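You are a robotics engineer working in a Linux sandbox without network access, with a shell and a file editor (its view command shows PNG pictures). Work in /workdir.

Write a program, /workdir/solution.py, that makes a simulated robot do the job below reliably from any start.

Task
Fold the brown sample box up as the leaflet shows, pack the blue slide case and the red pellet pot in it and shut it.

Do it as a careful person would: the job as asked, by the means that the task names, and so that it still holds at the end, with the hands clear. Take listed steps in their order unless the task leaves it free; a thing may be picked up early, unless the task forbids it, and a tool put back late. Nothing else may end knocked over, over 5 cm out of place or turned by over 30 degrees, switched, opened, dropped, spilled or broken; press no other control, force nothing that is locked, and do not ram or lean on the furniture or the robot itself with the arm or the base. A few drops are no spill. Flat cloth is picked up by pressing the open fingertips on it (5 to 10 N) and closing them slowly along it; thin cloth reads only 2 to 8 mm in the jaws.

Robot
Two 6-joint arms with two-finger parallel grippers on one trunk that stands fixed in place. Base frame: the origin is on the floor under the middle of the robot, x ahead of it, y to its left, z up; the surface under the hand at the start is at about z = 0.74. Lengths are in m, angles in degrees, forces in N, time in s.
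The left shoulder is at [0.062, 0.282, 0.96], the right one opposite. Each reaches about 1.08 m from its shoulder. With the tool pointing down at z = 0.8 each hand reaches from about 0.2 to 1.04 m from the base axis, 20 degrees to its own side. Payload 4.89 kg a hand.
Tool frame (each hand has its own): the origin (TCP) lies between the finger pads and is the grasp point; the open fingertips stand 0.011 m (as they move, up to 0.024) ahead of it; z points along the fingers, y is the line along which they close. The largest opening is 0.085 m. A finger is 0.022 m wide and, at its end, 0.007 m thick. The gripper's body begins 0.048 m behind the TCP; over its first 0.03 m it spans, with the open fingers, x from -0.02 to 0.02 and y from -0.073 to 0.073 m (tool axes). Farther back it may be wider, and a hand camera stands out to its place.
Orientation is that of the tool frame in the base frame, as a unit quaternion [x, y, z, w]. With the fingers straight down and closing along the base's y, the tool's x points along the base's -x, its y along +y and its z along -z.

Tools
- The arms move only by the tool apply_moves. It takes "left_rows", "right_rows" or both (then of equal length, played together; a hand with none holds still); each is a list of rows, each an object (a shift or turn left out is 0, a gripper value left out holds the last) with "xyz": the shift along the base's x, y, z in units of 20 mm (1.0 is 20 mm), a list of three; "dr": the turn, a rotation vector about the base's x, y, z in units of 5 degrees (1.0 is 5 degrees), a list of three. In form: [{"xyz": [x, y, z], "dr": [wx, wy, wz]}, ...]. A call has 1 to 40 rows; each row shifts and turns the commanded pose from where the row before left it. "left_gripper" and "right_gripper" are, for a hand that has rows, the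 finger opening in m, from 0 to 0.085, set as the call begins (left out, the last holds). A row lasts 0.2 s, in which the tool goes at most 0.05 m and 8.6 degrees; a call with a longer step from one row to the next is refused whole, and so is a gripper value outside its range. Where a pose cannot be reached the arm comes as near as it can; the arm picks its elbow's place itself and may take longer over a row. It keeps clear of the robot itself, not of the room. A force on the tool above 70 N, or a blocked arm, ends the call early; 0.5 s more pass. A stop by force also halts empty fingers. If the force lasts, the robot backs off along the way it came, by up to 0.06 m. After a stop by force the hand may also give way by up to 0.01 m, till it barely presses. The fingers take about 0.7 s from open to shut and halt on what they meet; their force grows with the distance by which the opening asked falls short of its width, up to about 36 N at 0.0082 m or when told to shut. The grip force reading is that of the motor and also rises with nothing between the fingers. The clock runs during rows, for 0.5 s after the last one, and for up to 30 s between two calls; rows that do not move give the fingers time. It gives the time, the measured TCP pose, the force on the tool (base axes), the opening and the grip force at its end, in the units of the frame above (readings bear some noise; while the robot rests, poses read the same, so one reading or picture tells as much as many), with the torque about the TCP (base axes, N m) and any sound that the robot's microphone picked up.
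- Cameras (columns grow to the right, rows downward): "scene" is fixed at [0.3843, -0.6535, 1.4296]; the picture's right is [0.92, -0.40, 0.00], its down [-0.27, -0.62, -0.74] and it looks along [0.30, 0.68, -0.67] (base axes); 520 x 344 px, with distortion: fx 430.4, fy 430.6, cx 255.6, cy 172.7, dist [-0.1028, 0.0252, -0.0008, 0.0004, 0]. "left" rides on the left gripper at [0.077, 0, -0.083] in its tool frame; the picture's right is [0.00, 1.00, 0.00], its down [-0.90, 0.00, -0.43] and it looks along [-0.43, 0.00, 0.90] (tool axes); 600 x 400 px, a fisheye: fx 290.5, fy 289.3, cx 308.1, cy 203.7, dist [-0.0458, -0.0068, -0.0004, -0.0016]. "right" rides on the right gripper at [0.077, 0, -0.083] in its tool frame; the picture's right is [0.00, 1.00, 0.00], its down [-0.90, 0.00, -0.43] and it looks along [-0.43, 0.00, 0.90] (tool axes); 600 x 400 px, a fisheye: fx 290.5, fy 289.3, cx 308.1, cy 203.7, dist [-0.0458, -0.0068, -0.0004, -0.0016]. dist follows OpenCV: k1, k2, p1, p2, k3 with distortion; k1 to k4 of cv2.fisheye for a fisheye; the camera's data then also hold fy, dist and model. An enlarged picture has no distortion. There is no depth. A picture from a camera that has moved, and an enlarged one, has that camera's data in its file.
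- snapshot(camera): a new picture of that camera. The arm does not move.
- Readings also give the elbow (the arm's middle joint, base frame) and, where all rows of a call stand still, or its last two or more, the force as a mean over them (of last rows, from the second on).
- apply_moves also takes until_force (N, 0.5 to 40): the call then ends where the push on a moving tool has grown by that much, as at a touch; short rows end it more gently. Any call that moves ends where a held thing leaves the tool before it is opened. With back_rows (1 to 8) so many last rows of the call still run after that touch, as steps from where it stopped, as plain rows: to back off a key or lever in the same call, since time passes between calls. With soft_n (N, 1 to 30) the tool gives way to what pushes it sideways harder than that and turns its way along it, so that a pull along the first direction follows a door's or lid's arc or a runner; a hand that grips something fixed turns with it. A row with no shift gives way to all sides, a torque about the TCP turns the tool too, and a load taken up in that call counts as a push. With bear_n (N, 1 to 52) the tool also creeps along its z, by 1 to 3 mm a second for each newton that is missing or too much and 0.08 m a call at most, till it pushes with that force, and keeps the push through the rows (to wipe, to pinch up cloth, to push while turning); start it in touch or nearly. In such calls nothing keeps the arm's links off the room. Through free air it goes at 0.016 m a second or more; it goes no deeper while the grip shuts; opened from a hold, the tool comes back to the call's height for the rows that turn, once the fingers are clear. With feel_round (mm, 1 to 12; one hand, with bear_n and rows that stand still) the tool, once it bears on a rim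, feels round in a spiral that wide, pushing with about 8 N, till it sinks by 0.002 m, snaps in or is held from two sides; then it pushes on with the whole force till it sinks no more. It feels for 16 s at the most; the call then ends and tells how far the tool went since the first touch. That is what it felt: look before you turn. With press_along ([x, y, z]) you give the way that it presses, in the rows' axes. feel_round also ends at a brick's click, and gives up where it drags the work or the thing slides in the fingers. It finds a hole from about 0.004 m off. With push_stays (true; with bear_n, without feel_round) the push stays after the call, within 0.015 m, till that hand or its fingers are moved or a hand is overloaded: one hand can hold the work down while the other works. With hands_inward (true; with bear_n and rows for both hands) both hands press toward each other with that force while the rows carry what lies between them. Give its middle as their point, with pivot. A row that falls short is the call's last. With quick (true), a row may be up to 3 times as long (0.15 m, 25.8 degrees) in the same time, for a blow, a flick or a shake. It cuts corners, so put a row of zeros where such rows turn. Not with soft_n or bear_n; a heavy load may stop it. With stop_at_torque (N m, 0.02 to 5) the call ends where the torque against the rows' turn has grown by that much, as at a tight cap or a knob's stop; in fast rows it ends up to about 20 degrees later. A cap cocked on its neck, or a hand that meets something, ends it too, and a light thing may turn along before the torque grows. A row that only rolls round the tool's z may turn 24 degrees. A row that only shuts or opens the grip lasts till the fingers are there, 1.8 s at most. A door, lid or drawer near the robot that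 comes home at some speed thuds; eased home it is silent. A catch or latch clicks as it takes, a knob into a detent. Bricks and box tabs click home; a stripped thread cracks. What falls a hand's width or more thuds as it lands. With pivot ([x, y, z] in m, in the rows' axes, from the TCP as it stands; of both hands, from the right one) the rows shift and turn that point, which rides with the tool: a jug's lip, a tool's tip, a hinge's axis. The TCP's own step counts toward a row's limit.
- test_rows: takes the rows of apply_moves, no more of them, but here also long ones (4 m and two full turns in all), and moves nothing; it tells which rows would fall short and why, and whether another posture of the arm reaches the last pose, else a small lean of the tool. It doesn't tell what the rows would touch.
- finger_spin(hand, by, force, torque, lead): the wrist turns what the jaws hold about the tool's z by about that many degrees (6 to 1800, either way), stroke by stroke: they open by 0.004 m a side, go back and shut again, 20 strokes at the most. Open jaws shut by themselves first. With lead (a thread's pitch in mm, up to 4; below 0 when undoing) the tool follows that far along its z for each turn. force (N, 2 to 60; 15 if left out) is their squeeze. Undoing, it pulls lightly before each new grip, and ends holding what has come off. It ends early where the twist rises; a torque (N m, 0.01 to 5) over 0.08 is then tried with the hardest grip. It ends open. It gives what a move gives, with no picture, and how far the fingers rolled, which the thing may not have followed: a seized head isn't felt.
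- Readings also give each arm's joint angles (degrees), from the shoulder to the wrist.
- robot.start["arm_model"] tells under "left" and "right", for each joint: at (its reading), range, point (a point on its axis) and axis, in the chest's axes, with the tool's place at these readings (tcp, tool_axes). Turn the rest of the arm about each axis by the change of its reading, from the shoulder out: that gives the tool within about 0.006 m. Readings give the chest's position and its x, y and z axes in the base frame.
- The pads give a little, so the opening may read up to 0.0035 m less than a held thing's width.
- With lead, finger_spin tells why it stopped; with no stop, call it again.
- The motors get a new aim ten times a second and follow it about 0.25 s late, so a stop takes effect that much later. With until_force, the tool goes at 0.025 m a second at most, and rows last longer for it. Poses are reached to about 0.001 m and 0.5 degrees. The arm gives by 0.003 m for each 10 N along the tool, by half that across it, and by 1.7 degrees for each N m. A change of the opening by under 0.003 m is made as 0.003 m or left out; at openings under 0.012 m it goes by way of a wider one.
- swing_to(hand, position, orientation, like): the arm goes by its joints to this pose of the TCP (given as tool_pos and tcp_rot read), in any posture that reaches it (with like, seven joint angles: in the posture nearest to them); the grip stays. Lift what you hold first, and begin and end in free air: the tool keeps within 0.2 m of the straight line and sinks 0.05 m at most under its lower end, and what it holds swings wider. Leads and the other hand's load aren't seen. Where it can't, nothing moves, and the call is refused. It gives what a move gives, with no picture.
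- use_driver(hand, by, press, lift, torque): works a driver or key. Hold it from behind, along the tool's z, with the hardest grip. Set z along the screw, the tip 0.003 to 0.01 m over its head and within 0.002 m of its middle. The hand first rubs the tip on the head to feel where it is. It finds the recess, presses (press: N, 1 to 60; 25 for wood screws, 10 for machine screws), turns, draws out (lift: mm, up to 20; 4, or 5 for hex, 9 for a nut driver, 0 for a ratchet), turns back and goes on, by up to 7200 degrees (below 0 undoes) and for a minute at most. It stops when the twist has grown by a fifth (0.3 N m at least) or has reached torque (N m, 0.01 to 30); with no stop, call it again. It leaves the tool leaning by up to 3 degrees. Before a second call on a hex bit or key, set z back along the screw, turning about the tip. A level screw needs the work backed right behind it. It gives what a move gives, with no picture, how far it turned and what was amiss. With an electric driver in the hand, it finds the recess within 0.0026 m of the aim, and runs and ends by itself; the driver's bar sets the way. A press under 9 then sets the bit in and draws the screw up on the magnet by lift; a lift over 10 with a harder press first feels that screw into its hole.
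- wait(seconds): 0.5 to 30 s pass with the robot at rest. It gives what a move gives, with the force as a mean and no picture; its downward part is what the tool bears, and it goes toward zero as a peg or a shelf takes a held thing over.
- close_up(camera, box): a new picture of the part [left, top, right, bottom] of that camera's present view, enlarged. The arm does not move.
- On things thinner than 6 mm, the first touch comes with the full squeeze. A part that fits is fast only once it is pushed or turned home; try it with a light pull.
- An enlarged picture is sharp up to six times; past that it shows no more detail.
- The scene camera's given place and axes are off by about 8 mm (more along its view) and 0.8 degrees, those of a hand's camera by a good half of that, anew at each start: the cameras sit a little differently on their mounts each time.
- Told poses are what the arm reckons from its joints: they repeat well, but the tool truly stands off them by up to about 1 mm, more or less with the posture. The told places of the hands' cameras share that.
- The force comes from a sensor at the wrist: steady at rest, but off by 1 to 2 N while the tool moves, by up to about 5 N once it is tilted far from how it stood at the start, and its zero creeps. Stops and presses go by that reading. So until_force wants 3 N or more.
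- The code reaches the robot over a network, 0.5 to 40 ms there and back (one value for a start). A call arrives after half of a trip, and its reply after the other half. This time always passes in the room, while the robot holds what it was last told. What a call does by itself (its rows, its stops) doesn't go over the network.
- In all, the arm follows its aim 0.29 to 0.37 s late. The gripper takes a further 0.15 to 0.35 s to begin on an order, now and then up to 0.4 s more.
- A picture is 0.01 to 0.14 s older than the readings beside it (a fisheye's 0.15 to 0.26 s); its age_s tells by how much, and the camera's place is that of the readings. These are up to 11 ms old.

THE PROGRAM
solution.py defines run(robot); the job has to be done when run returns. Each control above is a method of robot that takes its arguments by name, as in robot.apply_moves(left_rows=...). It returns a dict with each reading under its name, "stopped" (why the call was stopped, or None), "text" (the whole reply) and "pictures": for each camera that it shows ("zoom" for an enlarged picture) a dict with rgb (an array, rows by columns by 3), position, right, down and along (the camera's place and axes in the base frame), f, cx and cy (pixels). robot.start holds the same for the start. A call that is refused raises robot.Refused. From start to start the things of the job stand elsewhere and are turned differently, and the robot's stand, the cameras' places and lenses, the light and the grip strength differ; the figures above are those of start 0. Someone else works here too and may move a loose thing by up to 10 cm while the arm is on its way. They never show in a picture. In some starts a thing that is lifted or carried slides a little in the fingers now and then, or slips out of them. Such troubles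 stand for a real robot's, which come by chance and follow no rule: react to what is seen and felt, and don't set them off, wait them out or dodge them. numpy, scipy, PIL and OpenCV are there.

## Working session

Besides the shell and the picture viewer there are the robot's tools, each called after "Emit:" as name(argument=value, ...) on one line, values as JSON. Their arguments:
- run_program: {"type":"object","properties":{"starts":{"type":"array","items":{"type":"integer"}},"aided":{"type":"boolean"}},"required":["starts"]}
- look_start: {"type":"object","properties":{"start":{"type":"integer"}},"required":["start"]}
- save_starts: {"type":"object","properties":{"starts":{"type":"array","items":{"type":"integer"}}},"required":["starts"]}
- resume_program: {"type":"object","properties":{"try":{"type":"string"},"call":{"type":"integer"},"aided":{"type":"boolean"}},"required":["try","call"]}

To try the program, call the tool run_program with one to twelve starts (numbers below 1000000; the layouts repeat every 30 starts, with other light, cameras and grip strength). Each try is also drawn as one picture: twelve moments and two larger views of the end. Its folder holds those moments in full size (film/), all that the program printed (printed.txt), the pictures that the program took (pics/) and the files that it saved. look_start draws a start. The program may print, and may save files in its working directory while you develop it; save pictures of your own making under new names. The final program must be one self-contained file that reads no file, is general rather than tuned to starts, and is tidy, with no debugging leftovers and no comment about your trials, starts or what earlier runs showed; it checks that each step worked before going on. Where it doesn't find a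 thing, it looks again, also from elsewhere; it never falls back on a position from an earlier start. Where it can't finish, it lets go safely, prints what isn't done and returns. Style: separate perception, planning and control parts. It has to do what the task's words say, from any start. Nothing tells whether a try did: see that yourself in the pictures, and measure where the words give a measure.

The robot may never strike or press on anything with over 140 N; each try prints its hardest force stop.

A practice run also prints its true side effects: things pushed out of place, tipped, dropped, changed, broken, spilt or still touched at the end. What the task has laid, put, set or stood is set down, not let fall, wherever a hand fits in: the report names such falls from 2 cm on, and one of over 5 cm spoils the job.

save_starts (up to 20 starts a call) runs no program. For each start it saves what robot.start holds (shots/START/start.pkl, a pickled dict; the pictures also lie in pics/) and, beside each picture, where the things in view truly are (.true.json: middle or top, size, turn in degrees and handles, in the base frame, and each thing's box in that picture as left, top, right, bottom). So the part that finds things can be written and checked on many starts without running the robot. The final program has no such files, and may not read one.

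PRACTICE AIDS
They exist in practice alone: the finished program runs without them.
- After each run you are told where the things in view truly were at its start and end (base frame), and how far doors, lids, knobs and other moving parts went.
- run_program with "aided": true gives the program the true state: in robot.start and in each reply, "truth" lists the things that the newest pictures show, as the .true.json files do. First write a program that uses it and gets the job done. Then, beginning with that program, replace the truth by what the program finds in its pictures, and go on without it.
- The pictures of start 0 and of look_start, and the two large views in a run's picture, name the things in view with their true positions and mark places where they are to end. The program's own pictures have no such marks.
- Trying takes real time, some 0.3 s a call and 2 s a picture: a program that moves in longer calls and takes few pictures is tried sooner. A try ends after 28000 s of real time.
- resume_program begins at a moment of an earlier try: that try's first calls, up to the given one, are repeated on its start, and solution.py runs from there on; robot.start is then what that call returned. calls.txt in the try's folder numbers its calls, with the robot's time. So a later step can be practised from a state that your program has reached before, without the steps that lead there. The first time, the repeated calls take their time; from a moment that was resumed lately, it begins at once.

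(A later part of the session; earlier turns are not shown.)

```bash
cd /workdir; for f in e3 e4 e5 e6 e7 e8 e9 e10; do echo "#### $f"; cat dev/$f.py; done; cat dev/mk.sh; cat dev/mont.py; cat dev/ptest.py
```

```text
#### e3
def run(robot):
    A=Dev(robot); A.setbox()
    for hand,top in (('left',140),('right',140)):
        o=other(hand); sx=out(hand)[0]
        h=Hinge(V(sx*0.0915,0,0.0015),sx*X,Z,0.0415)
        A.go(**{hand:h.pad(h.at(h.L+0.008,0,0.09),86,0.085,-Y),o:holdpose(o,-sx*0.05,0,0.09)},grip={hand:0.085,o:0},free=True)
        hold(A,o,-sx*0.05,0)
        foldflat(A,hand,h,-Y,top)
        if hand=='left': up(A,o)
    for sy,top in ((-1,155),(1,170)): ear(A,'right',sy,68,top)
    up(A,'left')
    A.go(left=tip(V(-0.13,0,0.1),frame(-Z,-X)),right=holdpose('right',0.05,0,0.09),free=True)
    hold(A,'right',0.05,0)
    for sy,top in ((-1,162),(1,178)): ear(A,'left',sy,68,top)
    up(A,'right')
    A.ang('scene')
#### e4
def run(robot):
    A=Dev(robot); box1(A)
    for sy in (-1,1): ear(A,'right',sy,68,140)
    up(A,'left')
    A.go(left=tip(V(-0.13,0,0.1),frame(-Z,-X)),right=holdpose('right',0.05,0,0.09),free=True)
    hold(A,'right',0.05,0)
    for sy in (-1,1): ear(A,'left',sy,68,140)
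    up(A,'right')
    h=Hinge(V(0.012,-0.0665,0.0015),-Y,Z,0.087)
    A.go(right=h.pad(h.at(h.L+0.008,0,0.1),86,0.085,X),left=holdpose('left',-0.055,0.025,0.09),grip={'right':0.085},free=True)
    hold(A,'left',-0.055,0.025)
    front1(A,'right',0.012)
#### e5
def run(robot):
    A=Dev(robot); box1(A,0.4735,0.1385)
    gripside(A,'left',0.01)
    front1(A,'right',0.02)
#### e6
def run(robot):
    A=Dev(robot); box1(A,0.4735,0.1385); x0=0.02; w=0.05; cam=X
    h=Hinge(V(x0,-0.0665,0.0015),-Y,Z,0.087)
    Q=lambda a,r,psi: h.pad(pol(x0+0.015,-60,44,r,a),psi,w,cam)
    A.one('right',[Q(a,32,p) for a,p in ((90,70),(70,78),(50,86),(32,94),(16,100))],step=0.008); A.rep('over'); A.ang('right')
    g=A.aim('left')
    A.one('left',[g]*2+[(g[0]+Z*0.005,g[1])]*2,0.04); A.one('left',(g[0]+Z*0.09,g[1]),free=True); A.rep('released'); A.ang('right')
    P,w=straddle(-0.045,(-72,27),(-31,50),-X)
    A.one('left',[(P[0]+Z*0.05,P[1]),(P[0]+Z*0.008,P[1])],w,free=True); A.one('left',P,step=0.005); A.rep('straddle'); A.ang('left')
    p,R=A.aim('right'); A.one('right',[(p+Z*0.01,R),(p+Z*0.03+X*0.05,R)],free=True); A.rep('r off'); A.ang('left')
    gripside(A,'right',0.0,z=0.012); A.ang('left')
    for a,b in (((-70,24),(-30,43)),((-69,22),(-31,33)),((-68,21),(-34,24)),((-68,18),(-42,18)),((-68,16),(-50,16))):
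        P,w=straddle(-0.045,a,b,-X); A.one('left',[P]*2,w,step=0.005); A.rep('press'); A.ang('left')
    P,w=straddle(-0.045,(-68,16),(-58,16),-X); A.one('left',[P]*3,0.0,step=0.005); A.rep('pinch'); print(A.r['text'][-300:]); A.ang('left')
    A.go(left=[A.aim('left')]*3,right=[A.aim('right')]*3,grip={'left':0.04,'right':0.04}); A.ang('left')
    A.go(**{h:(A.aim(h)[0]+Z*0.1,A.aim(h)[1]) for h in HANDS},free=True); A.ang('left')
#### e7
def run(robot):
    A=Dev(robot); box1(A,0.466,0.172,-111.9); w=0.05
    h=Hinge(V(0.015,0.0665,0.0015),Y,Z,0.1641)
    P=lambda r,t: h.pad(h.at(r,t),max(65,t-15),w,X)
    A.one('right',[P(r/1e3,t) for r,t in ((148,75),(148,60),(148,45),(150,33),(185,31),(225,40))],step=0.03)
    F=lambda z,a: tip(YZ(-0.048,-63,z),frame(lean(-X,a),-X))
    A.go(left=[F(20,0)]*5,right=[A.aim('right')]*5,grip={'left':0.03,'right':0}); A.one('left',[F(30,20),F(27,42)]+[F(27,42)]*2,free=True); A.one('left',[F(27,42)]*4,0); A.rep('front')
    C=lambda y0,z0,r,a,psi: ctip(pol(0.02,y0,z0,r,a),psi,X)
    A.one('right',[C(66.5,1.5,195,32,115),C(66.5,1.5,190,24,125),C(66.5,1.5,150,27,135),C(66.5,1.5,140,40,130),C(66.5,1.5,140,55,115),C(66.5,1.5,140,75,110),C(66.5,43,100,90,100),C(66.5,43,100,110,90)],step=0.02); A.rep('110'); A.ang('left')
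    for As in ((125,135),(145,),(155,)):
        A.one('right',[C(66.5,45,100,a,90) for a in As],step=0.01); A.rep(str(As)); A.ang('left')
#### e8
def run(robot):
    A=Dev(robot); box1(A,0.4653,0.1721,-111.47)
    g=A.aim('left'); C0=A.C.copy(); C1=V(0.52,0.10,0.74)
    W=lambda p,R: ((p-A.C)@A.B,A.B.T@R)
    A.one('right',W(V(0.5,-0.2,1.0),frame(-Z,-X)),0,free=True)
    path=[]
    for t in np.linspace(0,1,16):
        B=Rz(-111.47*(1-t)); path.append(W(C0+(C1-C0)*t+B@(g[0]+Z*0.003),B@g[1]))
    A.one('left',path); box1(A,0.52,0.10,0); A.one('left',g); release(A,'left'); A.fresh()
    R=frame(-dyz(125),-Y); P=V(-0.0915,0.015,0.018)
    A.one('left',[tip(P+dyz(125)*0.09,R),tip(P,R)],0.035,free=True); A.one('left',[tip(P,R)]*5,0); A.rep('grip')
    g=A.aim('left'); H=V(0,0.0665,0.0015)
    T=lambda a,dz=0.001: (lambda p,R:(p-Z*dz,R))(*turned(*g,H,Rx(-a)))
    A.one('left',[T(a) for a in np.linspace(0,45,8)]); A.rep('45'); A.ang('right')
    A.one('left',[T(a) for a in np.linspace(52,91,7)]); A.rep('91'); A.ang('right')
    A.one('left',[T(a,0) for a in np.linspace(84,0,13)]); A.rep('0'); A.ang('right')
    release(A,'left',0.035); A.fresh(); A.ang('right')
#### e9
def run(robot):
    A=Dev(robot); box1(A,0.5208,0.1004,-0.2); cam=-X
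    Rw=lambda dz: touch(YZ(0,-66,44.5+dz),Z,-45,cam)
    Lp=lambda bw,phi,r,lam: lidpose(0,bw,phi,r/1e3,lam,cam)
    p,R=Lp(30,30,150,45)
    A.go(right=[Rw(60),Rw(5)],left=[(p+Z*0.15,R),(p,R)],grip={'left':0,'right':0},free=True); A.rep('near')
    A.one('right',Rw(-5),step=0.004); A.rep('hold')
    A.one('left',[Lp(30,30,108,45),Lp(45,47,108,45),Lp(60,68,108,42),Lp(75,90,105,38),Lp(88,112,100,30)],step=0.02); A.rep('112'); A.ang('left')
    A.one('left',[Lp(90,p,95,25) for p in (122,132,142)],step=0.02); A.rep('142'); A.ang('left')
    A.one('left',[Lp(90,p,95,20) for p in (148,153)],step=0.01); A.rep('153'); A.ang('left')
    F=lambda y,z: touch(YZ(0,y,z),-Y,-60,cam) 
    E=lambda y,z: tip(YZ(0,y-3.25,z-5.6),frame(-dyz(150),cam))
    A.one('right',[Rw(2),E(-85,63)],step=0.01); A.rep('off'); A.ang('left')
    A.one('left',[Lp(90,p,95,20) for p in (157,161)],step=0.01); A.rep('161'); A.ang('left')
    A.one('right',[E(-70,62),E(-53,61)],step=0.005); A.rep('flap'); A.ang('left')
    A.one('left',[Lp(90,p,95,20) for p in (165,169)],step=0.005); A.rep('169'); A.ang('left')
    A.one('right',[E(-70,62),E(-110,80)],step=0.015); A.rep('away'); A.ang('left')
    A.one('left',[Lp(90,p,95,20) for p in (173,177,180)],step=0.005); A.rep('180'); heard(A); A.ang('left')
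    A.one('left',[Lp(90,p,95,20) for p in (182,184)],step=0.003,until_force=12); A.rep('184'); heard(A); A.ang('left')
    up(A,'left',0.02); A.ang('left'); up(A,'left',0.1); A.ang('left'); A.ang('right')
#### e10
def run(robot):
    A=Dev(robot); A.fresh(True); C0=A.C.copy(); y0=np.degrees(np.arctan2(A.B[1,0],A.B[0,0]))
    A.C=V(0,0,0.74); A.B=np.eye(3); C0[2]=0
    pts={'left':V(-0.103,0.19,0),'right':V(0.112,-0.088,0)}; mid=V(0,0.05,0)
    M0=C0+Rz(y0)@mid
    for name,a0,a1,step,z in (('flat fast',0,-30,0.012,-0.004),('flat slow',-30,-60,0.004,-0.004),('flat hard',-60,-90,0.012,-0.009)):
      def pose(h,M,yaw,z):
        return tip(M+Rz(yaw)@(pts[h]-mid)+Z*(z+0.003),Rz(yaw+45)@frame(-Z,-X))
      A.go(**{h:[pose(h,M0,y0+a0,0.05),pose(h,M0,y0+a0,0.004)] for h in HANDS},grip={'left':0,'right':0},free=True)
      A.go(**{h:pose(h,M0,y0+a0,z) for h in HANDS},step=0.004); A.rep('press')
      A.go(**{h:[pose(h,M0,y0+t,z) for t in np.linspace(a0,a1,7)[1:]] for h in HANDS},step=step); A.rep(name); A.ang('left')
      A.go(**{h:pose(h,M0,y0+a1,0.05) for h in HANDS})
#!/bin/bash
cd /workdir/dev; cat "$@" > ../solution.py
import sys,glob,cv2,numpy as np
# usage: mont.py rundir pattern [cols] [scale] [from] [to]
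d=sys.argv[1]; pat=sys.argv[2]; cols=int(sys.argv[3]) if len(sys.argv)>3 else 3; sc=float(sys.argv[4]) if len(sys.argv)>4 else 1
if not d.startswith('runs'): d=sorted(glob.glob('/workdir/runs/%s*'%d))[-1] if d!='last' else sorted(glob.glob('/workdir/runs/*'))[-1]
fs=sorted(glob.glob(f'{d}/pics/*{pat}*.png')) or sorted(glob.glob(f'{d}/*{pat}*.png'))
if len(sys.argv)>5: fs=fs[int(sys.argv[5]):int(sys.argv[6]) if len(sys.argv)>6 else None]
ims=[]
for f in fs:
    i=cv2.imread(f); i=cv2.resize(i,(int(520*sc),int(347*sc)),interpolation=cv2.INTER_AREA if sc<1 else cv2.INTER_CUBIC); cv2.putText(i,f.split('/')[-1][:-4],(3,14),0,0.5,(0,255,255),1); ims.append(i)
while len(ims)%cols: ims.append(0*ims[0])
cv2.imwrite('/workdir/tmp/a.png',np.vstack([np.hstack(ims[i:i+cols]) for i in range(0,len(ims),cols)])); print(d,len(fs))
import sys,json,glob,pickle,time
exec(open('/workdir/src/a_geometry.py').read()+open('/workdir/src/b_perception.py').read())
np.set_printoptions(precision=1,suppress=True,linewidth=200)
def truth(n):
    T={}
    for f in glob.glob(f'/workdir/shots/{n}/pics/*.true.json'):
        for t in json.load(open(f))['things']: T[t['name']]=t
    return T
def paint(v,box=None):
    im=np.zeros(v.seen.shape+(3,),np.uint8); im[v.seen]=70; im[v.table]=(60,160,60); im[v.card]=(40,120,200); im[v.red]=(0,0,255); im[v.blue]=(255,0,0)
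    if box is not None:
        cv2.drawContours(im,cv2.findContours(v.silhouette(box),cv2.RETR_EXTERNAL,cv2.CHAIN_APPROX_NONE)[0],-1,(255,255,255),1)
    return np.ascontiguousarray(im.transpose(1,0,2)[::-1,::-1])
def tile(ims,cols):
    while len(ims)%cols: ims.append(0*ims[0])
    cv2.imwrite('/workdir/tmp/a.png',np.vstack([np.hstack(ims[i:i+cols]) for i in range(0,len(ims),cols)]))
if __name__=='__main__':
  ims=[]
  for n in range(20):
    s=pickle.load(open(f'/workdir/shots/{n}/start.pkl','rb')); T=truth(n); t0=time.time()
    P=[Picture(Camera(),s['pictures'][h]) for h in HANDS]
    for p in P: learn_table_tint(p)
    b=find_blank(P); t1=time.time(); tb=T['brown sample box']
    if b is None: print(n,'none'); continue
    c=calibrate(P,b); t2=time.time()
    room=Room(P,c or b)
    o=[]
    for it in ITEMS:
        f=[find_item(p,it,(250,-550),(850,300)) for p in P]; t=T[it.name]
        o+=[None if g is None else np.round(np.r_[g[:2]-np.array(t['centre'][:2])*1e3,wrap(2*(g[2]-t['yaw']))/2]).astype(int).tolist() for g in f]
    print(n,vec(b.x-tb['centre'][0]*1e3,b.y-tb['centre'][1]*1e3,wrap(b.yaw-tb['yaw'])),c and vec(c.x-tb['centre'][0]*1e3,c.y-tb['centre'][1]*1e3,wrap(c.yaw-tb['yaw'])),'%.1f %.1f'%(t1-t0,t2-t1),room.edge,o)
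    im=paint(Map(P[0],*WORK_AREA,5),c or b); im2=paint(Map(P[1],*WORK_AREA,5)); im2[(room.distance<0).T[::-1,::-1]]//=3; im2[(np.abs(room.distance-5)<3).T[::-1,::-1]]=255
    ims+=[im,im2]
  tile(ims,6)
```

```bash
cd /workdir; cat dev/geo.py; cat dev/ik.py; ls runs; cat runs/030_start1/printed.txt | head -80
```

```text
"""offline clearance checker, mm, box frame"""
import numpy as np, cv2, sys
from scipy.spatial import cKDTree
sys.path.insert(0,'/workdir/dev')
from lib1 import *
def rect(x0,x1,y0,y1): return [(x0,y0),(x1,y0),(x1,y1),(x0,y1)]
def mir(p): return [(-x,y) for x,y in p]
WING=[(87,114.5),(97,117),(107,124),(115,135),(120,150),(120,211),(87,224)]
BE=[(94.5,63.2),(131,63.2),(131,92),(121,111.5),(94.5,111.5)]; FE=[(94.5,-63.2),(131,-63.2),(131,-96),(121,-116),(94.5,-116)]
# name: parent, polygon, hinge point, axis
P={'base':(None,rect(-91.5,91.5,-66.5,66.5),None,None),
'RS':('base',rect(91.5,133,-63.5,63.5),(91.5,0),-Y),'LS':('base',rect(-133,-91.5,-63.5,63.5),(-91.5,0),Y),
'RBE':('RS',BE,(0,63.2),X),'LBE':('LS',mir(BE),(0,63.2),X),'RFE':('RS',FE,(0,-63.2),-X),'LFE':('LS',mir(FE),(0,-63.2),-X),
'FW':('base',rect(-93,93,-107.5,-66.5),(0,-66.5),-X),'WT':('FW',rect(-90,90,-114.4,-107.5),(0,-107.5),-X),
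'IW':('WT',[(-89.5,-114.4),(89.5,-114.4),(86,-153.5),(68,-153.5),(68,-156.5),(33,-156.5),(33,-153.5),(-33,-153.5),(-33,-156.5),(-68,-156.5),(-68,-153.5),(-86,-153.5)],(0,-114.4),-X),
'BW':('base',rect(-91.5,91.5,66.5,107.8),(0,66.5),X),'LID':('BW',rect(-88,88,107.8,230.6),(0,107.8),X),
'RW':('LID',WING,(87,0),-Y),'LW':('LID',mir(WING),(-87,0),Y),'FLAP':('LID',[(-82,230.6),(82,230.6),(70,263.5),(-70,263.5)],(0,230.6),X)}
def T(name,ang):
    par,_,h,ax=P[name]
    if par is None: return ang.get('T',(np.eye(3),np.zeros(3)))
    R0,t0=T(par,ang); c=V(*h,1.5); R=Rot.from_rotvec(ax*np.radians(ang.get(name,0))).as_matrix()
    return R0@R,R0@(c-R@c)+t0
_pts={}
def panelpts(name,ang):
    if name not in _pts:
        poly=np.array(P[name][1],np.float32); lo,hi=poly.min(0),poly.max(0)
        g=np.array([(x,y) for x in np.arange(lo[0],hi[0]+1,2.) for y in np.arange(lo[1],hi[1]+1,2.) if cv2.pointPolygonTest(poly,(x,y),False)>=0])
        e=np.vstack([np.linspace(a,b,int(np.linalg.norm(a-b))+2) for a,b in zip(poly,np.roll(poly,-1,0))]); g=np.vstack([g,e])
        _pts[name]=np.c_[g,np.full(len(g),1.5)]
    R,t=T(name,ang); return _pts[name]@R.T+t
def bx(x,y,z,s=2.5):
    a=[np.linspace(*r,max(2,int(abs(r[1]-r[0])/s)+1)) for r in (x,y,z)]; g=np.stack(np.meshgrid(*a,indexing='ij'),-1)
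    m=np.ones(g.shape[:3],bool); m[1:-1,1:-1,1:-1]=0; return g[m]
def link(a,b,r,xw):
    a,b=V(*a),V(*b); L=np.linalg.norm(b-a); d=(b-a)/L; g=bx((-xw,xw),(-r,r),(-r*.7,L+r*.7))
    return np.c_[g[:,0],a[0]+g[:,2]*d[0]+g[:,1]*d[1],a[1]+g[:,2]*d[1]-g[:,1]*d[0]]
def cyl(r,z0,z1): return np.array([(q*np.cos(t),q*np.sin(t),z) for z in np.arange(z0,z1+1,4.) for t in np.arange(0,6.28,4/r) for q in ([r] if z<z1-4 else np.arange(r,0,-4))])
def gripper(w):
    w=w*1e3; t=reach(w/1e3)*1e3; h=w/2; q=np.radians(45.8*(1-w/85)); G={}
    drv=(30.6+31.5*np.cos(q)+3.8*np.sin(q),54.9+31.5*np.sin(q)-3.8*np.cos(q)-138.4)
    for s,n in ((1,'+'),(-1,'-')):
        m=V(1,s,1)
        G['pad'+n]=bx((-11,11),(h,h+6.5),(t-37.5,t),1.5)*m; G['holder'+n]=bx((-11,11),(h+6.5,h+13),(t-45,t-6.7),2)*m
        G['knuckle'+n]=np.vstack([link((h+7.5,t-44.5),(h+25.5,t-51),6,13.5),link((h+25.5,t-51),drv,6,13.5),link((h+7.5,t-44.5),(13.2,-77.5),5,19.5),link(drv,(30.6,-83.5),6,13.5)])*m
    G['body']=np.vstack([cyl(40,-150,-78),bx((-20,20),(-30,30),(-78,-63))]); G['extra']=bx((-59,-37),(-20,20),(-122,-85),4); G['cam']=np.vstack([bx((60,94),(-16,16),(-114,-80),4),bx((37,70),(-8,8),(-115,-100),4)]); G['wrist']=cyl(45,-290,-150)
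    return G
def place(pose,w): return {k:v@pose[1].T+pose[0]*1e3 for k,v in gripper(w).items()}
def check(ang,hands,lim=8,draw=None,quiet=False):
    "hands: {name:(pose,w)}"
    B={k:panelpts(k,ang) for k in P}; tr={k:cKDTree(v) for k,v in B.items()}; H={n:place(*h) for n,h in hands.items()}; o=[]
    for n,G in H.items():
        for g,p in G.items():
            for k,t in tr.items():
                d=t.query(p,distance_upper_bound=lim+1.5)[0].min()-1.5
                if d<lim: o.append('%s.%s-%s %.0f'%(n,g,k,d))
            if p[:,2].min()<lim: o.append('%s.%s-table %.0f'%(n,g,p[:,2].min()))
    if len(H)==2:
        (n,a),(m,b)=H.items()
        for g,p in a.items():
            t=cKDTree(p)
            for k,q in b.items():
                d=t.query(q,distance_upper_bound=25)[0].min()
                if d<25: o.append('%s.%s~%s.%s %.0f'%(n,g,m,k,d))
    if not quiet: print('; '.join(o))
    if draw is not None:
        ims=[]
        for ax,rng in (((1,2),(-250,350,-10,330)),((0,2),(-250,250,-10,330))):
            im=np.full((rng[3]-rng[2],rng[1]-rng[0],3),255,np.uint8); im[rng[3]]=0
            for pts,c in [(np.vstack(list(G.values())),c) for G,c in zip(H.values(),((200,120,60),(60,60,200)))]+[(np.vstack(list(B.values())),(30,110,160))]:
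                u=(pts[:,ax[0]]-rng[0]).astype(int); v=(rng[3]-pts[:,ax[1]]).astype(int); k=(u>=0)&(u<im.shape[1])&(v>=0)&(v<im.shape[0]); im[v[k],u[k]]=c
            ims.append(im)
        draw.append(np.hstack(ims))
    return o
def save(d,cols=1):
    while len(d)%cols: d.append(0*d[0])
    cv2.imwrite('/workdir/tmp/a.png',np.vstack([np.hstack(d[i:i+cols]) for i in range(0,len(d),cols)]))
TRAY=dict(LS=89,RS=89,LFE=90,RFE=90,LBE=88,RBE=88,FW=90,WT=85,IW=95)
import numpy as np, pickle
from scipy.spatial.transform import Rotation as Rot
from scipy.optimize import least_squares
M=pickle.load(open('/workdir/shots/0/start.pkl','rb'))['arm_model']; J=[0,1,3,4,5,6]
def fk(h,q):
    m=M[h]; R=np.eye(3); t=np.array([0,0,0.96]); pts=[]
    for a,j in zip(q,J):
        p=np.array(m['point'][j]); ax=np.array(m['axis'][j]); pts.append(R@p+t)
        Q=Rot.from_rotvec(ax/np.linalg.norm(ax)*np.radians(a-m['at'][j])).as_matrix(); t=t+R@(p-Q@p); R=R@Q
    return R@np.array(m['tcp'])+t,R@np.array(m['tool_axes']).T,np.array(pts)
def ik(h,p,R,q0=None):
    m=M[h]; rg=np.array(m['range'])[J]; q0=np.array(m['at'])[J] if q0 is None else q0
    def f(q):
        a,Q,_=fk(h,q); return np.r_[(a-p)*1000,Rot.from_matrix(Q@R.T).as_rotvec()*200]
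    r=least_squares(f,np.clip(q0,rg[:,0]+.1,rg[:,1]-.1),bounds=rg.T,x_scale=10,xtol=1e-6,ftol=1e-6)
    return r.x,np.linalg.norm(r.fun),fk(h,r.x)[2]
002_start1
003_start1
004_start1
005_start1
006_start1
007_start1
008_start1
009_start1
010_start1
011_start1
012_start1
013_start1
014_start18
015_start1
016_start1
017_start1
018_start1
019_start1
020_start1
021_start1
022_start1
023_start1
024_start1
025_start1
026_start1
027_start1
028_start1
029_start1
030_start1
031_start8
032_start8
033_start8
near l tip[ -0.2 239.5  82.7] F[ 1.7  2.5 -1.1] w0.0 r tip[ -1.2 -66.3  54.2] F[ 1.5  1.2 -0.7] w0.0
hold l tip[ -0.2 239.6  82.8] F[ 1.4  2.2 -1.1] w0.0 r tip[ -0.2 -66.   44.4] F[1.7 1.2 0.5] w0.0
112 l tip[  0.3  35.4 138. ] F[1.9 2.3 0.5] w0.0 r tip[ -0.3 -66.3  44.5] F[1.4 0.7 0.1] w0.0
      BW 90.6 FW 89.3 IW 97.3 LBE 90.1 LW 82.8 LS 89.7 LID 18.0 FLAP 74.7 RBE 90.1 RW 84.4 RS 88.5 WT 81.6 (array([0., 3., 6.]), 0.0, 4)
142 l tip[  0.   -6.3 103.5] F[1.5 3.2 1.5] w0.0 r tip[ -0.3 -66.6  44.1] F[ 1.3  0.5 -0.5] w0.0
      BW 90.6 FW 89.4 IW 97.3 LBE 90.1 LW 86.8 LS 89.7 LID 51.2 FLAP 74.7 RBE 90.1 RW 85.2 RS 88.5 WT 81.6 (array([0., 3., 5.]), 0.0, 3)
153 l tip[  0.3 -17.4  88. ] F[0.5 2.5 0.6] w0.0 r tip[ -0.3 -66.3  44.3] F[ 1.3  0.  -0.4] w0.0
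      BW 90.6 FW 89.4 IW 97.3 LBE 90.1 LW 87.1 LS 89.7 LID 62.9 FLAP 74.7 RBE 90.1 RW 86.0 RS 88.5 WT 81.6 (array([0., 3., 5.]), 0.0, 3)
off l tip[  0.4 -17.3  87.7] F[0.4 0.8 0.8] w0.0 r tip[  0.5 -87.8  56.8] F[ 1.5  1.4 -0.9] w0.0
      BW 90.6 FW 89.3 IW 97.3 LBE 90.0 LW 87.1 LS 89.7 LID 62.1 FLAP 74.7 RBE 90.0 RW 85.9 RS 88.5 WT 81.6 (array([ 0., -1.,  1.]), 0.0, 0)
161 l tip[  0.7 -22.9  74.8] F[0.4 2.5 1.3] w0.0 r tip[  0.5 -87.9  56.9] F[ 1.8  1.8 -1. ] w0.0
      BW 90.6 FW 89.3 IW 97.3 LBE 90.0 LW 87.1 LS 89.7 LID 70.2 FLAP 74.7 RBE 90.0 RW 86.3 RS 88.5 WT 81.6 (array([ 0., -1.,  1.]), 0.0, 0)
flap l tip[  0.7 -22.6  75.3] F[0.1 3.8 1.7] w0.0 r tip[  0.2 -56.5  54.5] F[ 1.8 -1.  -1.6] w0.0
      BW 90.4 FW 89.3 IW 97.3 LBE 89.8 LW 87.1 LS 89.7 LID 70.1 FLAP 106.8 RBE 89.8 RW 86.3 RS 88.5 WT 81.6 (array([ 0., -1.,  1.]), 0.0, 0)
169 l tip[  1.  -25.9  65.2] F[-0.2  5.2  5. ] w0.0 r tip[  0.  -57.2  53.6] F[ 1.9 -2.6 -3.8] w0.0
      BW 90.6 FW 89.3 IW 97.2 LBE 90.0 LW 87.2 LS 89.7 LID 76.5 FLAP 113.0 RBE 90.0 RW 86.5 RS 88.5 WT 81.6 (array([ 1., -1.,  1.]), 0.0, 0)
away l tip[  0.8 -27.   63.2] F[0.6 1.5 0.9] w0.0 r tip[   0.  -113.3   74.1] F[ 2.3  2.1 -0.5] w0.0
      BW 90.4 FW 89.3 IW 97.2 LBE 89.8 LW 87.2 LS 89.7 LID 78.2 FLAP 96.4 RBE 89.8 RW 86.6 RS 88.5 WT 81.6 (array([ 1., -2.,  1.]), 0.0, 0)
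180 l tip[  0.9 -29.2  46.5] F[0.4 0.2 1.7] w0.0 r tip[  -0.  -113.    74.2] F[ 1.9  1.8 -0.4] w0.0
      BW 90.4 FW 89.3 IW 97.2 LBE 89.8 LFE 89.5 LW 87.3 LS 89.7 LID 88.9 FLAP 91.3 RW 87.0 RS 88.8 WT 81.6 (array([ 1., -2.,  1.]), 0.0, 0)
184 l tip[  0.9 -29.   40.8] F[1.4 0.5 2.4] w0.0 r tip[  -0.  -113.    74.2] F[ 2.1  1.7 -0.7] w0.0
      BW 90.5 FW 89.3 IW 97.2 LBE 89.8 LFE 89.5 LW 87.3 LS 89.7 LID 92.6 FLAP 87.7 RW 87.3 RS 89.3 WT 81.6 (array([ 1., -2.,  1.]), 0.0, 0)
      BW 90.4 FW 89.3 IW 97.2 LBE 89.8 LFE 89.5 LW 87.3 LS 89.7 LID 92.6 FLAP 87.7 RW 87.3 RS 89.3 WT 81.6 (array([ 1., -2.,  1.]), 0.0, 0)
      BW 90.4 FW 89.3 IW 97.2 LBE 89.8 LW 87.3 LS 89.7 LID 92.6 FLAP 87.7 RBE 89.8 RW 87.3 RS 89.3 WT 81.6 (array([ 1., -2.,  1.]), 0.0, 0)
      BW 90.4 FW 89.3 IW 97.2 LBE 89.8 LW 87.3 LS 89.7 LID 92.6 FLAP 87.7 RBE 89.8 RW 87.3 RS 89.3 WT 81.6 (array([ 1., -2.,  1.]), 0.0, 0)
```

View /workdir/start0/pics/000_scene.png

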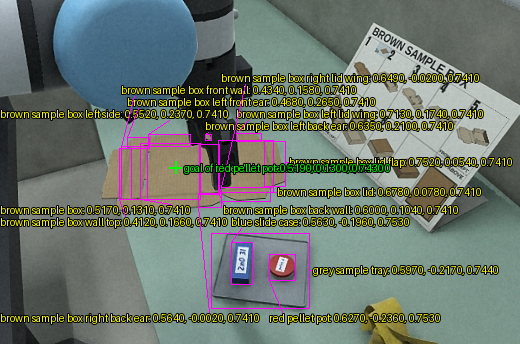

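```bash
cd /workdir; ls tmp pics | head -60; for r in 019 020 021 022 023 024 025 026 027 028 029; do echo "## $r"; ls runs/${r}_start1/; done 2>/dev/null | head -60
```

```text
pics:

tmp:
a.png
b.png
col.py
lay.py
m_left0.png
m_left1.png
m_right0.png
m_right1.png
m_scene0.png
m_scene1.png
rect.py
rect_raw.png
t.py
## 019
calls.txt
film
film.png
pics
printed.txt
solution.py
## 020
calls.txt
film
film.png
pics
printed.txt
solution.py
## 021
calls.txt
film
film.png
pics
printed.txt
solution.py
## 022
calls.txt
film
film.png
pics
printed.txt
solution.py
## 023
calls.txt
film
film.png
pics
printed.txt
solution.py
## 024
calls.txt
film
film.png
pics
printed.txt
solution.py
## 025
calls.txt
film
film.png
pics
printed.txt
solution.py
## 026
calls.txt
film
film.png
pics
printed.txt
solution.py
## 027
calls.txt
film
film.png
```

```bash
cd /workdir; for r in 018 019 020 021 022 023 024 025 029; do echo "## $r"; cut -c1-230 runs/${r}_start1/printed.txt | head -60; done
```

```text
## 018
hold [ 3.3069 -8.845  27.9   ]
  table z -0.5 cmd -2.5 f 3.7; d 2.7 N 6.0
  table z -0.5 cmd -2.5 f 3.7; d 4.0 N 7.9
  table z -0.5 cmd -2.5 f 3.7; d 4.9 N 9.5
  table z -0.5 cmd -2.5 f 3.7; d 5.4 N 8.2
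  table z -0.5 cmd -2.5 f 3.7; d 6.3 N 10.8
  lifted r tip[ 11.5 -78.7  65.2] F[ 0.2 -0.3 -0.2] w85.3
      LBE 81.1 LFE 81.5 LS 64.7 RBE 80.9 RFE 80.6 RS 65.1 (array([0., 2., 1.]), -104.0, 0)
  up r tip[ 11.8 -37.4  79.8] F[ 0.2  0.1 -0.6] w50.4
      LBE 81.1 LFE 81.4 LS 64.7 RBE 80.9 RFE 80.6 RS 65.1 (array([0., 2., 1.]), -104.0, 0)
  over r tip[ 11.9 -12.2  68.5] F[ 0.1 -0.2 -0.9] w50.4
      LBE 81.1 LFE 81.4 LS 64.7 RBE 80.9 RFE 80.6 RS 65.1 (array([0., 2., 1.]), -104.0, 0)
  over r tip[12.5 -9.5 36.3] F[ 0.2  0.1 -1.1] w50.4
      LBE 81.1 LFE 81.4 LS 64.7 RBE 80.9 RFE 80.6 RS 65.1 (array([0., 2., 1.]), -104.0, 0)
      LBE 81.1 LFE 81.4 LS 64.7 RBE 80.9 RFE 80.6 RS 65.1 (array([0., 2., 1.]), -104.0, 0)
## 019
hold [ 2.925  -7.8086 33.9   ]
hold [ 2.1632 -3.0431 32.4   ]
touch l tip[-55.4  25.1   7.3] F[ 0.  -2.5 32.3] w0.0 r tip[  11.3 -111.8    3. ] F[-0.1 -2.5  4.2] w85.3
bear l tip[-55.5  25.3   7.3] F[-0.2 -1.4 31.9] w0.0 r tip[  11.3 -110.5    2.6] F[  0.8 -10.2   4.8] w85.5
 None
lift 7 l tip[-55.8  25.9   7.4] F[-0.7  0.3 31.3] w0.0 r tip[  11.9 -109.    10.7] F[ 2.3 -8.1 -0.4] w85.5
lift 14 l tip[-55.9  26.1   7.4] F[-1.4  1.  31.6] w0.0 r tip[  12.  -106.2   21.6] F[ 2.8 -7.5  0. ] w85.5
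lift 21 l tip[-56.   26.3   7.4] F[-1.5  1.5 31.2] w0.0 r tip[  11.7 -102.8   31.3] F[ 2.9 -7.7  0.7] w85.5
lift 28 l tip[-56.1  26.3   7.4] F[-1.5  1.7 31.4] w0.0 r tip[ 11.7 -97.3  41.3] F[ 1.6 -8.   0.8] w85.5
lift 35 l tip[-56.1  26.2   7.2] F[-1.9  1.  32. ] w0.0 r tip[ 11.4 -87.4  49. ] F[ 0.5 -0.5 -0.4] w85.3
      IW -1.3 LBE 81.1 LFE 81.5 LS 64.7 RBE 80.9 RFE 80.6 RS 65.1 WT 2.9 (array([0., 1., 1.]), -104.0, 0)
   drift right [ 9.7 -1.8 -2.2]
      IW -1.3 LBE 81.1 LFE 81.5 LS 64.7 RBE 80.9 RFE 80.6 RS 65.1 WT 2.9 (array([0., 1., 1.]), -104.0, 0)
## 020
   drift left [ 0.5  0.7 -1.5]
grip l tip[-91.1   9.8   8.4] F[-0.8 -1.   2.8] w2.8
under l tip[-91.5  10.9  11.8] F[-1.  -0.8  2.7] w2.8 r tip[  19.4 -129.1   13.7] F[ 0.4 -0.8 -1.7] w50.4
      BW 3.8 LBE 81.1 LFE 81.4 LS 90.1 RBE 80.8 RFE 80.5 RS 65.1 (array([-0., -2.,  6.]), -105.0, 4)
down l tip[-91.5  10.8   8.2] F[-2.4  1.7 13.2] w2.8 r tip[  19.6 -129.5   13.8] F[ 0.7 -1.2 -2.4] w50.4
  up l tip[-91.5  12.3   8.1] F[ 0.1  2.6 12.2] w3.2 r tip[  19.2 -112.    50. ] F[ 1.4 -5.7 -0.9] w50.8
      FW 20.9 IW 10.2 LBE 81.1 LFE 81.5 LS 89.7 RBE 80.8 RFE 80.5 RS 65.1 WT 11.7 (array([0., 2., 2.]), -105.0, 0)
  up l tip[-91.5  12.3   8. ] F[ 1.5  0.8 12. ] w3.2 r tip[ 19.8 -79.   71.3] F[-0.4 -3.1 -1.3] w50.4
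      FW 52.9 IW 6.8 LBE 81.1 LFE 86.9 LS 89.8 RBE 80.8 RFE 80.5 RS 65.1 WT 8.2 (array([0., 2., 2.]), -104.0, 0)
  up l tip[-91.7  12.3   7.9] F[ 1.3 -0.1 12.3] w3.2 r tip[ 19.5 -44.2  81.9] F[-0.8 -2.3 -2.4] w50.4
      FW 83.7 IW 5.5 LBE 81.1 LFE 89.1 LS 89.8 RBE 80.8 RFE 86.5 RS 65.1 WT 6.6 (array([0., 2., 2.]), -104.0, 0)
  over l tip[-91.8  12.4   7.9] F[ 0.3  3.4 10.6] w3.2 r tip[ 19.7 -15.5  68.8] F[ 2.  -4.2  3.6] w50.8
      FW 91.4 IW 12.5 LBE 81.1 LFE 104.2 LS 89.8 RBE 80.8 RFE 106.2 RS 65.5 WT 38.5 (array([0., 2., 1.]), -104.0, 0)
  over l tip[-91.9  12.4   7.8] F[ 0.9  3.1 13.1] w3.2 r tip[ 19.3 -12.2  40. ] F[ 0.1 -2.7  4.5] w51.9
      FW 91.6 IW 9.5 LBE 81.1 LFE 111.3 LS 89.9 RBE 80.8 RFE 135.9 RS 90.9 WT 83.1 (array([0., 2., 1.]), -104.0, 0)
      FW 40.7 LBE 81.1 LFE 86.0 LS 90.0 RBE 80.8 RFE 80.6 RS 69.1 WT 35.5 (array([-1.,  0.,  2.]), -105.0, 0)
## 021
a35 l tip[-91.1  11.    7.1] F[-0.5 -0.2 10.5] w2.8 r tip[ 29.6 -39.4  64.6] F[-1.3 -1.2  1.7] w0.0
      FW 81.6 IW 5.4 LBE 81.1 LFE 89.0 LS 89.9 RBE 80.8 RFE 101.8 RS 69.5 WT 63.1 (array([ 1., -0.,  1.]), -105.0, 0)
a15 l tip[-91.   11.2   7.1] F[-0.6  1.8 11.7] w3.2 r tip[ 29.7 -26.9  53.6] F[ 0.4 -3.1  3.7] w0.0
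      FW 90.9 IW 7.5 LBE 81.1 LFE 93.4 LS 89.9 RBE 80.8 RFE 122.5 RS 76.5 WT 69.3 (array([ 1., -0.,  1.]), -105.0, 0)
a0 l tip[-91.   11.2   7. ] F[-0.6  1.4 12.3] w3.2 r tip[ 29.6 -24.8  46.8] F[ 1.7 -2.1  6.2] w0.0
      FW 91.6 IW 9.2 LBE 81.1 LFE 108.9 LS 89.8 RBE 80.8 RFE 130.5 RS 83.5 WT 76.4 (array([ 1., -0.,  1.]), -105.0, 0)
a-12 l tip[-91.   11.2   7. ] F[-0.8  1.  10.7] w3.2 r tip[ 29.7 -24.6  41.1] F[ 1.3 -0.8  9.8] w0.0
      FW 91.6 IW 9.2 LBE 81.1 LFE 108.9 LS 89.9 RBE 80.8 RFE 135.7 RS 91.9 WT 84.3 (array([ 1., -0.,  1.]), -105.0, 0)
a-24 l tip[-91.3  11.3   6.7] F[-1.2  1.8 10.6] w3.2 r tip[ 29.7 -24.7  40.6] F[ 5.4  2.5 22.9] w0.0
      FW 91.5 IW 9.9 LBE 81.1 LFE 107.9 LS 90.0 RBE 80.8 RFE 135.5 RS 91.9 WT 84.1 (array([ 1., -0.,  1.]), -105.0, 0)
a-36 l tip[-91.3  11.3   6.7] F[-1.   1.9 12.7] w2.8 r tip[ 29.6 -24.7  40.4] F[ 7.7  7.8 34.8] w0.0
      FW 91.4 IW 11.0 LBE 81.1 LFE 105.5 LS 90.0 RBE 80.8 RFE 135.1 RS 92.0 WT 83.6 (array([ 1., -0.,  1.]), -105.0, 0)
## 022
over l tip[-90.9  12.4   7.8] F[ 1.8  3.5 13.1] w3.2 r tip[34.6 -5.6 51.6] F[-0.3 -3.7  5. ] w50.8
      FW 91.6 IW 12.6 LBE 81.1 LFE 109.4 LS 89.7 RBE 80.8 RFE 117.0 RS 68.8 WT 54.3 (array([1., 3., 1.]), -104.0, 0)
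   drift left [-2.3  0.9 -5.8]
released l tip[-91.6   9.5  93.6] F[-1.  -0.7 -0.4] w40.0 r tip[34.1 -3.6 51. ] F[0.3 0.1 5.5] w50.4
      FW 91.3 IW 11.5 LBE 81.1 LFE 104.2 LS 89.0 RBE 80.8 RFE 118.3 RS 70.1 WT 57.7 (array([1., 4., 1.]), -104.0, 0)
straddle l tip[-45.5 -50.3  41.9] F[-1.7  2.8  9.4] w48.0 r tip[34.4 -3.9 48.8] F[0.1 0.3 1.5] w50.4
      FW 91.4 IW 14.0 LBE 81.1 LFE 101.1 LS 81.9 RBE 80.8 RFE 121.5 RS 72.3 WT 60.1 (array([1., 4., 1.]), -104.0, 0)
r off l tip[-45.4 -50.5  41.6] F[-2.6  2.7  9.1] w48.0 r tip[84.8 -4.  78.9] F[-0.4  0.2  0.6] w50.4
      FW 91.0 IW 14.0 LBE 81.1 LFE 100.7 LS 82.1 RBE 80.8 RFE 121.7 RS 72.5 WT 61.0 (array([1., 4., 1.]), -104.0, 0)
grip r tip[91.4 -0.4 11.3] F[ 0.7 -0.8 -0.2] w3.2
      FW 89.3 IW 11.5 LBE 81.0 LFE 99.0 LS 83.5 RBE 80.8 RFE 89.5 RS 89.7 WT 68.1 (array([-1.,  4.,  2.]), -104.0, 0)
press l tip[-45.4 -49.2  35.2] F[-1.4  2.2  5. ] w44.8 r tip[91.8 -0.6 11.3] F[ 1.8 -1.6  0.4] w3.2
      FW 89.4 IW 11.6 LBE 81.0 LFE 99.3 LS 86.4 RBE 80.8 RFE 89.5 RS 89.7 WT 78.3 (array([-1.,  4.,  2.]), -104.0, 0)
press l tip[-45.4 -49.   28.6] F[-0.4  0.9  4.5] w40.5 r tip[91.7 -0.5 11.3] F[ 1.5 -1.6 -0.2] w3.2
      FW 89.5 IW 11.8 LBE 81.0 LFE 97.0 LS 91.6 RBE 80.8 RFE 89.5 RS 89.8 WT 95.7 (array([-1.,  4.,  2.]), -104.0, 0)
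press l tip[-44.9 -50.2  24.1] F[-2.2  0.9  5.3] w34.4 r tip[91.9 -0.6 11.3] F[ 1.5 -1.7 -0.1] w3.2
      FW 89.9 IW 27.1 LBE 81.0 LFE 91.7 LS 90.3 RBE 80.8 RFE 89.6 RS 89.9 WT 98.1 (array([-1.,  4.,  1.]), -104.0, 0)
press l tip[-44.8 -53.6  20.9] F[-1.5  2.   5.4] w26.7 r tip[91.6 -1.2 11.2] F[ 1.  -3.   0.2] w3.2
      FW 89.9 IW 42.8 LBE 81.0 LFE 90.7 LS 90.2 RBE 80.8 RFE 89.6 RS 89.9 WT 98.0 (array([-1.,  3.,  1.]), -104.0, 0)
press l tip[-44.5 -57.3  17.9] F[-2.8  4.2  5.2] w19.6 r tip[91.6 -1.5 11.2] F[ 1.9 -3.8  0.1] w3.2
      FW 88.9 IW 59.8 LBE 81.0 LFE 89.5 LS 89.9 RBE 80.8 RFE 89.5 RS 89.9 WT 97.0 (array([-1.,  2.,  1.]), -104.0, 0)
pinch l tip[-44.5 -60.5  18.3] F[-1.   4.2  6.9] w16.4 r tip[91.  -2.  11.2] F[ 0.6 -5.5  0. ] w3.2
032
right_gripper_force: 39.4
right_joint angles: [37.6, 34.0, 0.0, 105.0, 139.0, 89.6, 51.9]
right_elbow: [0.2438, -0.2691, 1.3121]
left joints allow a turn about the tool's z of: [80.0, -260.0]
chest position: [-0.0, 0.0, 0.96]
chest axes: [[1.0, 0.0, 0.0001], [0.0, 1.0, 0.0], [-0.0001, 0.0, 1.0]]
      FW 88.3 IW 81.9 LBE 81.0 LFE 89.4 LS 88.4 RBE 80.8 RFE 89.4 RS 89.6 WT 83.0 (array([-2.,  1.,  1.]), -104.0, 0)
      FW 86.7 IW 63.3 LBE 81.0 LFE 89.2 LS 87.2 RBE 80.8 RFE 89.2 RS 87.2 WT 75.3 (array([-1., -1.,  2.]), -104.0, 0)
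      FW 52.8 IW 44.5 LBE 80.9 LFE 81.6 LS 68.6 RBE 80.8 RFE 80.8 RS 69.2 WT 54.2 (array([-2., -7.,  2.]), -103.0, 0)
## 023
wait l tip[-44.5 -60.6  18.3] F[-1.   4.   6.9] w16.0 r tip[91.1 -1.8 11.2] F[ 0.1 -5.7 -0.3] w3.2
again l tip[-44.7 -59.9  18.6] F[ 0.5  2.3 -0.7] w9.7 r tip[90.6 -0.1 11.9] F[-0.8 -1.9  0. ] w3.2
   NOTE heard: click, click
again l tip[-44.5 -59.6  18.6] F[ 0.9  2.1 -0.4] w9.7 r tip[90.9 -0.1 11.9] F[-1.4 -2.  -0.3] w3.2
again l tip[-44.3 -59.2  18.6] F[ 1.4  1.6 -0.2] w9.7 r tip[90.3 -0.2 12.1] F[-1.7 -1.8  0.1] w3.2
      FW 89.5 IW 98.9 LBE 81.0 LFE 89.5 LS 88.4 RBE 80.8 RFE 89.5 RS 89.4 WT 81.6 (array([-2.,  5.,  2.]), -104.0, 0)
rot 4 l tip[-44.2 -60.9  18.8] F[0.8 5.7 4.6] w9.9 r tip[90.2 -0.7 12.6] F[-2.3 -4.8  1.1] w3.2
   SOUND heard click, click
rot 8 l tip[-44.1 -61.4  18.6] F[1.5 6.5 4.3] w10.8 r tip[90.  -1.3 14.1] F[-1.3 -6.5  4.9] w3.2
   SOUND heard click, click
rot 12 l tip[-44.  -61.8  18.9] F[3.5 6.4 5.6] w11.6 r tip[89.8 -1.7 15.6] F[-0.7 -7.8  8.5] w3.2
   SOUND heard click, click
      FW 89.3 IW 99.8 LBE 81.0 LFE 89.5 LS 88.4 RBE 80.8 RFE 89.5 RS 89.4 WT 79.0 (array([-2.,  3.,  7.]), -104.0, 4)
rot 6 l tip[-44.3 -61.3  18.3] F[1.6 4.5 2.7] w9.9 r tip[90.3 -1.3 14.7] F[-1.  -5.8  7. ] w3.2
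   SOUND heard click, click
rot 0 l tip[-44.2 -60.3  18.1] F[0.2 2.  6.1] w9.7 r tip[90.6 -1.1 13.5] F[-1.1 -3.5  3.6] w3.2
   SOUND heard click, click
      FW 90.6 IW 95.5 LBE 81.0 LFE 90.0 LS 88.8 RBE 80.8 RFE 89.9 RS 89.4 WT 85.3 (array([-2.,  4.,  4.]), -105.0, 2)
rot -4 l tip[-44.2 -59.7  18.1] F[2.4 2.1 5.4] w9.9 r tip[91.  -1.5 10.8] F[-1.9 -2.6 -1.7] w2.8
   SOUND heard click, click
rot 0 l tip[-43.8 -60.6  18.2] F[2.2 2.2 7.3] w9.7 r tip[90.7 -1.4 11.9] F[-1.3 -3.6  0.5] w3.2
   SOUND heard click, click
      FW 90.0 IW 95.1 LBE 81.0 LFE 89.6 LS 88.8 RBE 80.8 RFE 89.6 RS 89.4 WT 85.6 (array([-1.,  3.,  3.]), -104.0, 1)
## 024
   drift left [-2.1  1.  -3.1]
box [0.478  0.1396 0.74  ] -104.52978724914111
      FW 89.3 IW 97.3 LBE 81.0 LS 88.4 RBE 80.8 RS 89.4 WT 81.6 (array([-0., -0.,  2.]), -104.0, 0)
   drift left [ 0.9  1.1 -0.8]
  N 7.6  N 10.2  N 11.3  N 11.6  N 13.9  lifted l tip[-68.4 180.4  22.9] F[-10.5   0.7   1.2] w85.5
  top l tip[-37.4 180.3   7. ] F[ 0.8 -3.8 14.3] w51.7
      FW 89.3 IW 97.3 LBE 81.0 LW 158.6 LS 88.4 RBE 80.8 RS 89.4 WT 81.6 (array([2., 0., 2.]), -104.0, 0)
   stopped: stopped in row 4 (left hand): the held thing left the tool; the commanded pose is now the measured one
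      FW 89.3 IW 97.3 LBE 81.0 LW 83.1 LS 88.4 RBE 80.8 RS 89.4 WT 81.6 (array([2., 0., 2.]), -104.0, 0)
   drift right [ 1.3 -0.8 10.2]
  N 11.6  N 12.6  lifted r tip[ 70.4 180.8  22.8] F[8.7 1.7 0.5] w85.5
  top r tip[ 36.6 180.6   5.8] F[-1.1 -1.1 14.2] w51.9
      FW 89.3 LBE 81.0 LW 82.9 LS 88.4 RBE 80.8 RW 162.7 RS 89.4 WT 81.6 (array([0., 1., 2.]), -104.0, 0)
   stopped: stopped in row 5 (right hand): the held thing left the tool; the commanded pose is now the measured one
      FW 89.3 IW 97.3 LBE 81.0 LW 82.9 LS 88.4 RBE 80.8 RW 84.6 RS 89.4 WT 81.6 (array([0., 1., 2.]), -104.0, 0)
  N 4.2  N 4.7  N 4.1  N 5.4  N 4.9  lifted r tip[ 15.2 198.3  12.3] F[0.3 0.4 0. ] w85.3
  top r tip[ 15.  180.3   6.1] F[ 4.2 -6.3 12.5] w51.7
      IW 97.3 LBE 81.0 LFE 89.6 LW 82.9 LS 88.4 FLAP 1.1 RBE 80.8 RW 84.6 RS 89.4 WT 81.6 (array([-22., -17.,   2.]), -110.0, 0)
      IW 97.3 LBE 81.0 LW 82.9 LS 88.4 FLAP 1.1 RBE 80.8 RW 84.6 RS 89.4 WT 81.6 (array([-22., -17.,   2.]), -110.0, 0)
   drift left [ 2.4  1.3 11. ]
## 025
box [0.4666 0.1646 0.74  ] -109.51497141980421
  N 10.1  N 13.1  N 13.5  N 15.2  N 15.7  lifted r tip[ 15.5 211.1  20.5] F[ 2.4 12.7  2.6] w85.5
  top r tip[ 14.1 185.3   9.8] F[-0.8  4.6  8.8] w51.2
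      FW 89.3 IW 97.3 LBE 81.0 LW 82.9 LS 88.4 FLAP 144.1 RBE 80.8 RW 84.6 RS 89.4 WT 81.6 (array([-7., -3.,  2.]), -111.0, 0)
      IW 97.3 LBE 81.0 LFE 89.6 LW 82.9 LS 88.4 FLAP 74.8 RBE 80.8 RW 84.6 RS 89.4 (array([-7., -3.,  2.]), -111.0, 0)
box [0.4653 0.1721 0.74  ] -111.46991458555166
grip l tip[-91.5 -19.7  11.6] F[-0.6 -0.8 -0.3] w2.8
under l tip[-91.9 -21.1  15. ] F[-0.4 -0.5  0. ] w2.8 r tip[ 15.9 205.9  14. ] F[-1.   1.   2.5] w50.4
      FW 89.3 IW 97.3 LBE 80.9 LW 82.9 LS 89.7 FLAP 74.8 RBE 80.8 RFE 89.5 RW 84.6 WT 81.6 (array([-1., -1.,  6.]), -112.0, 4)
down l tip[-91.9 -19.8  11.3] F[-2.2 -6.  10.8] w2.8 r tip[ 15.7 206.3  14.5] F[0.2 2.3 1.9] w50.4
## 029
box [0.5206 0.0996 0.74  ] -0.35376990586420326
grip l tip[-90.8  15.7  17.6] F[-2.2 -0.7  0.2] w2.8 r tip[ -17.8 -299.5  236.9] F[ 0.3 -0.1 -0.2] w0.0
45 l tip[-90.6  41.5  50.6] F[0.2 0.6 2.4] w2.8 r tip[ -17.8 -299.6  236.9] F[ 0.1  0.1 -0.1] w0.0
      BW 42.3 FW 89.3 IW 97.3 LBE 84.6 LW 82.8 LS 88.9 LID 2.5 FLAP 74.7 RBE 84.1 RW 84.4 RS 88.5 WT 81.6 (array([ 1., 18., 50.]), -1.0, 45)
91 l tip[-90.6  83.4  52.9] F[2.2 1.5 4. ] w2.8 r tip[ -17.9 -299.6  237. ] F[0.4 0.3 0. ] w0.0
      BW 90.6 FW 89.3 IW 97.3 LBE 90.0 LW 82.8 LS 88.9 FLAP 74.7 RBE 90.0 RW 84.4 RS 88.5 WT 81.6 (array([ 1., 66., 69.]), -1.0, 91)
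0 l tip[-91.5  15.2  18. ] F[-2.1  0.3  0.1] w2.8 r tip[ -17.9 -299.5  236.9] F[0.7 0.2 0.2] w0.0
      BW 35.1 FW 89.3 IW 97.3 LBE 84.4 LW 82.8 LS 89.7 FLAP 74.7 RBE 82.7 RW 84.4 RS 88.5 WT 81.6 (array([0., 0., 2.]), 0.0, 0)
box [0.5208 0.1004 0.74  ] -0.20487480877592745
      BW 35.1 FW 89.3 IW 97.3 LBE 84.4 LW 82.8 LS 89.7 FLAP 74.7 RBE 82.7 RS 88.5 WT 81.6 (array([ 0., -0.,  1.]), 0.0, 0)
```

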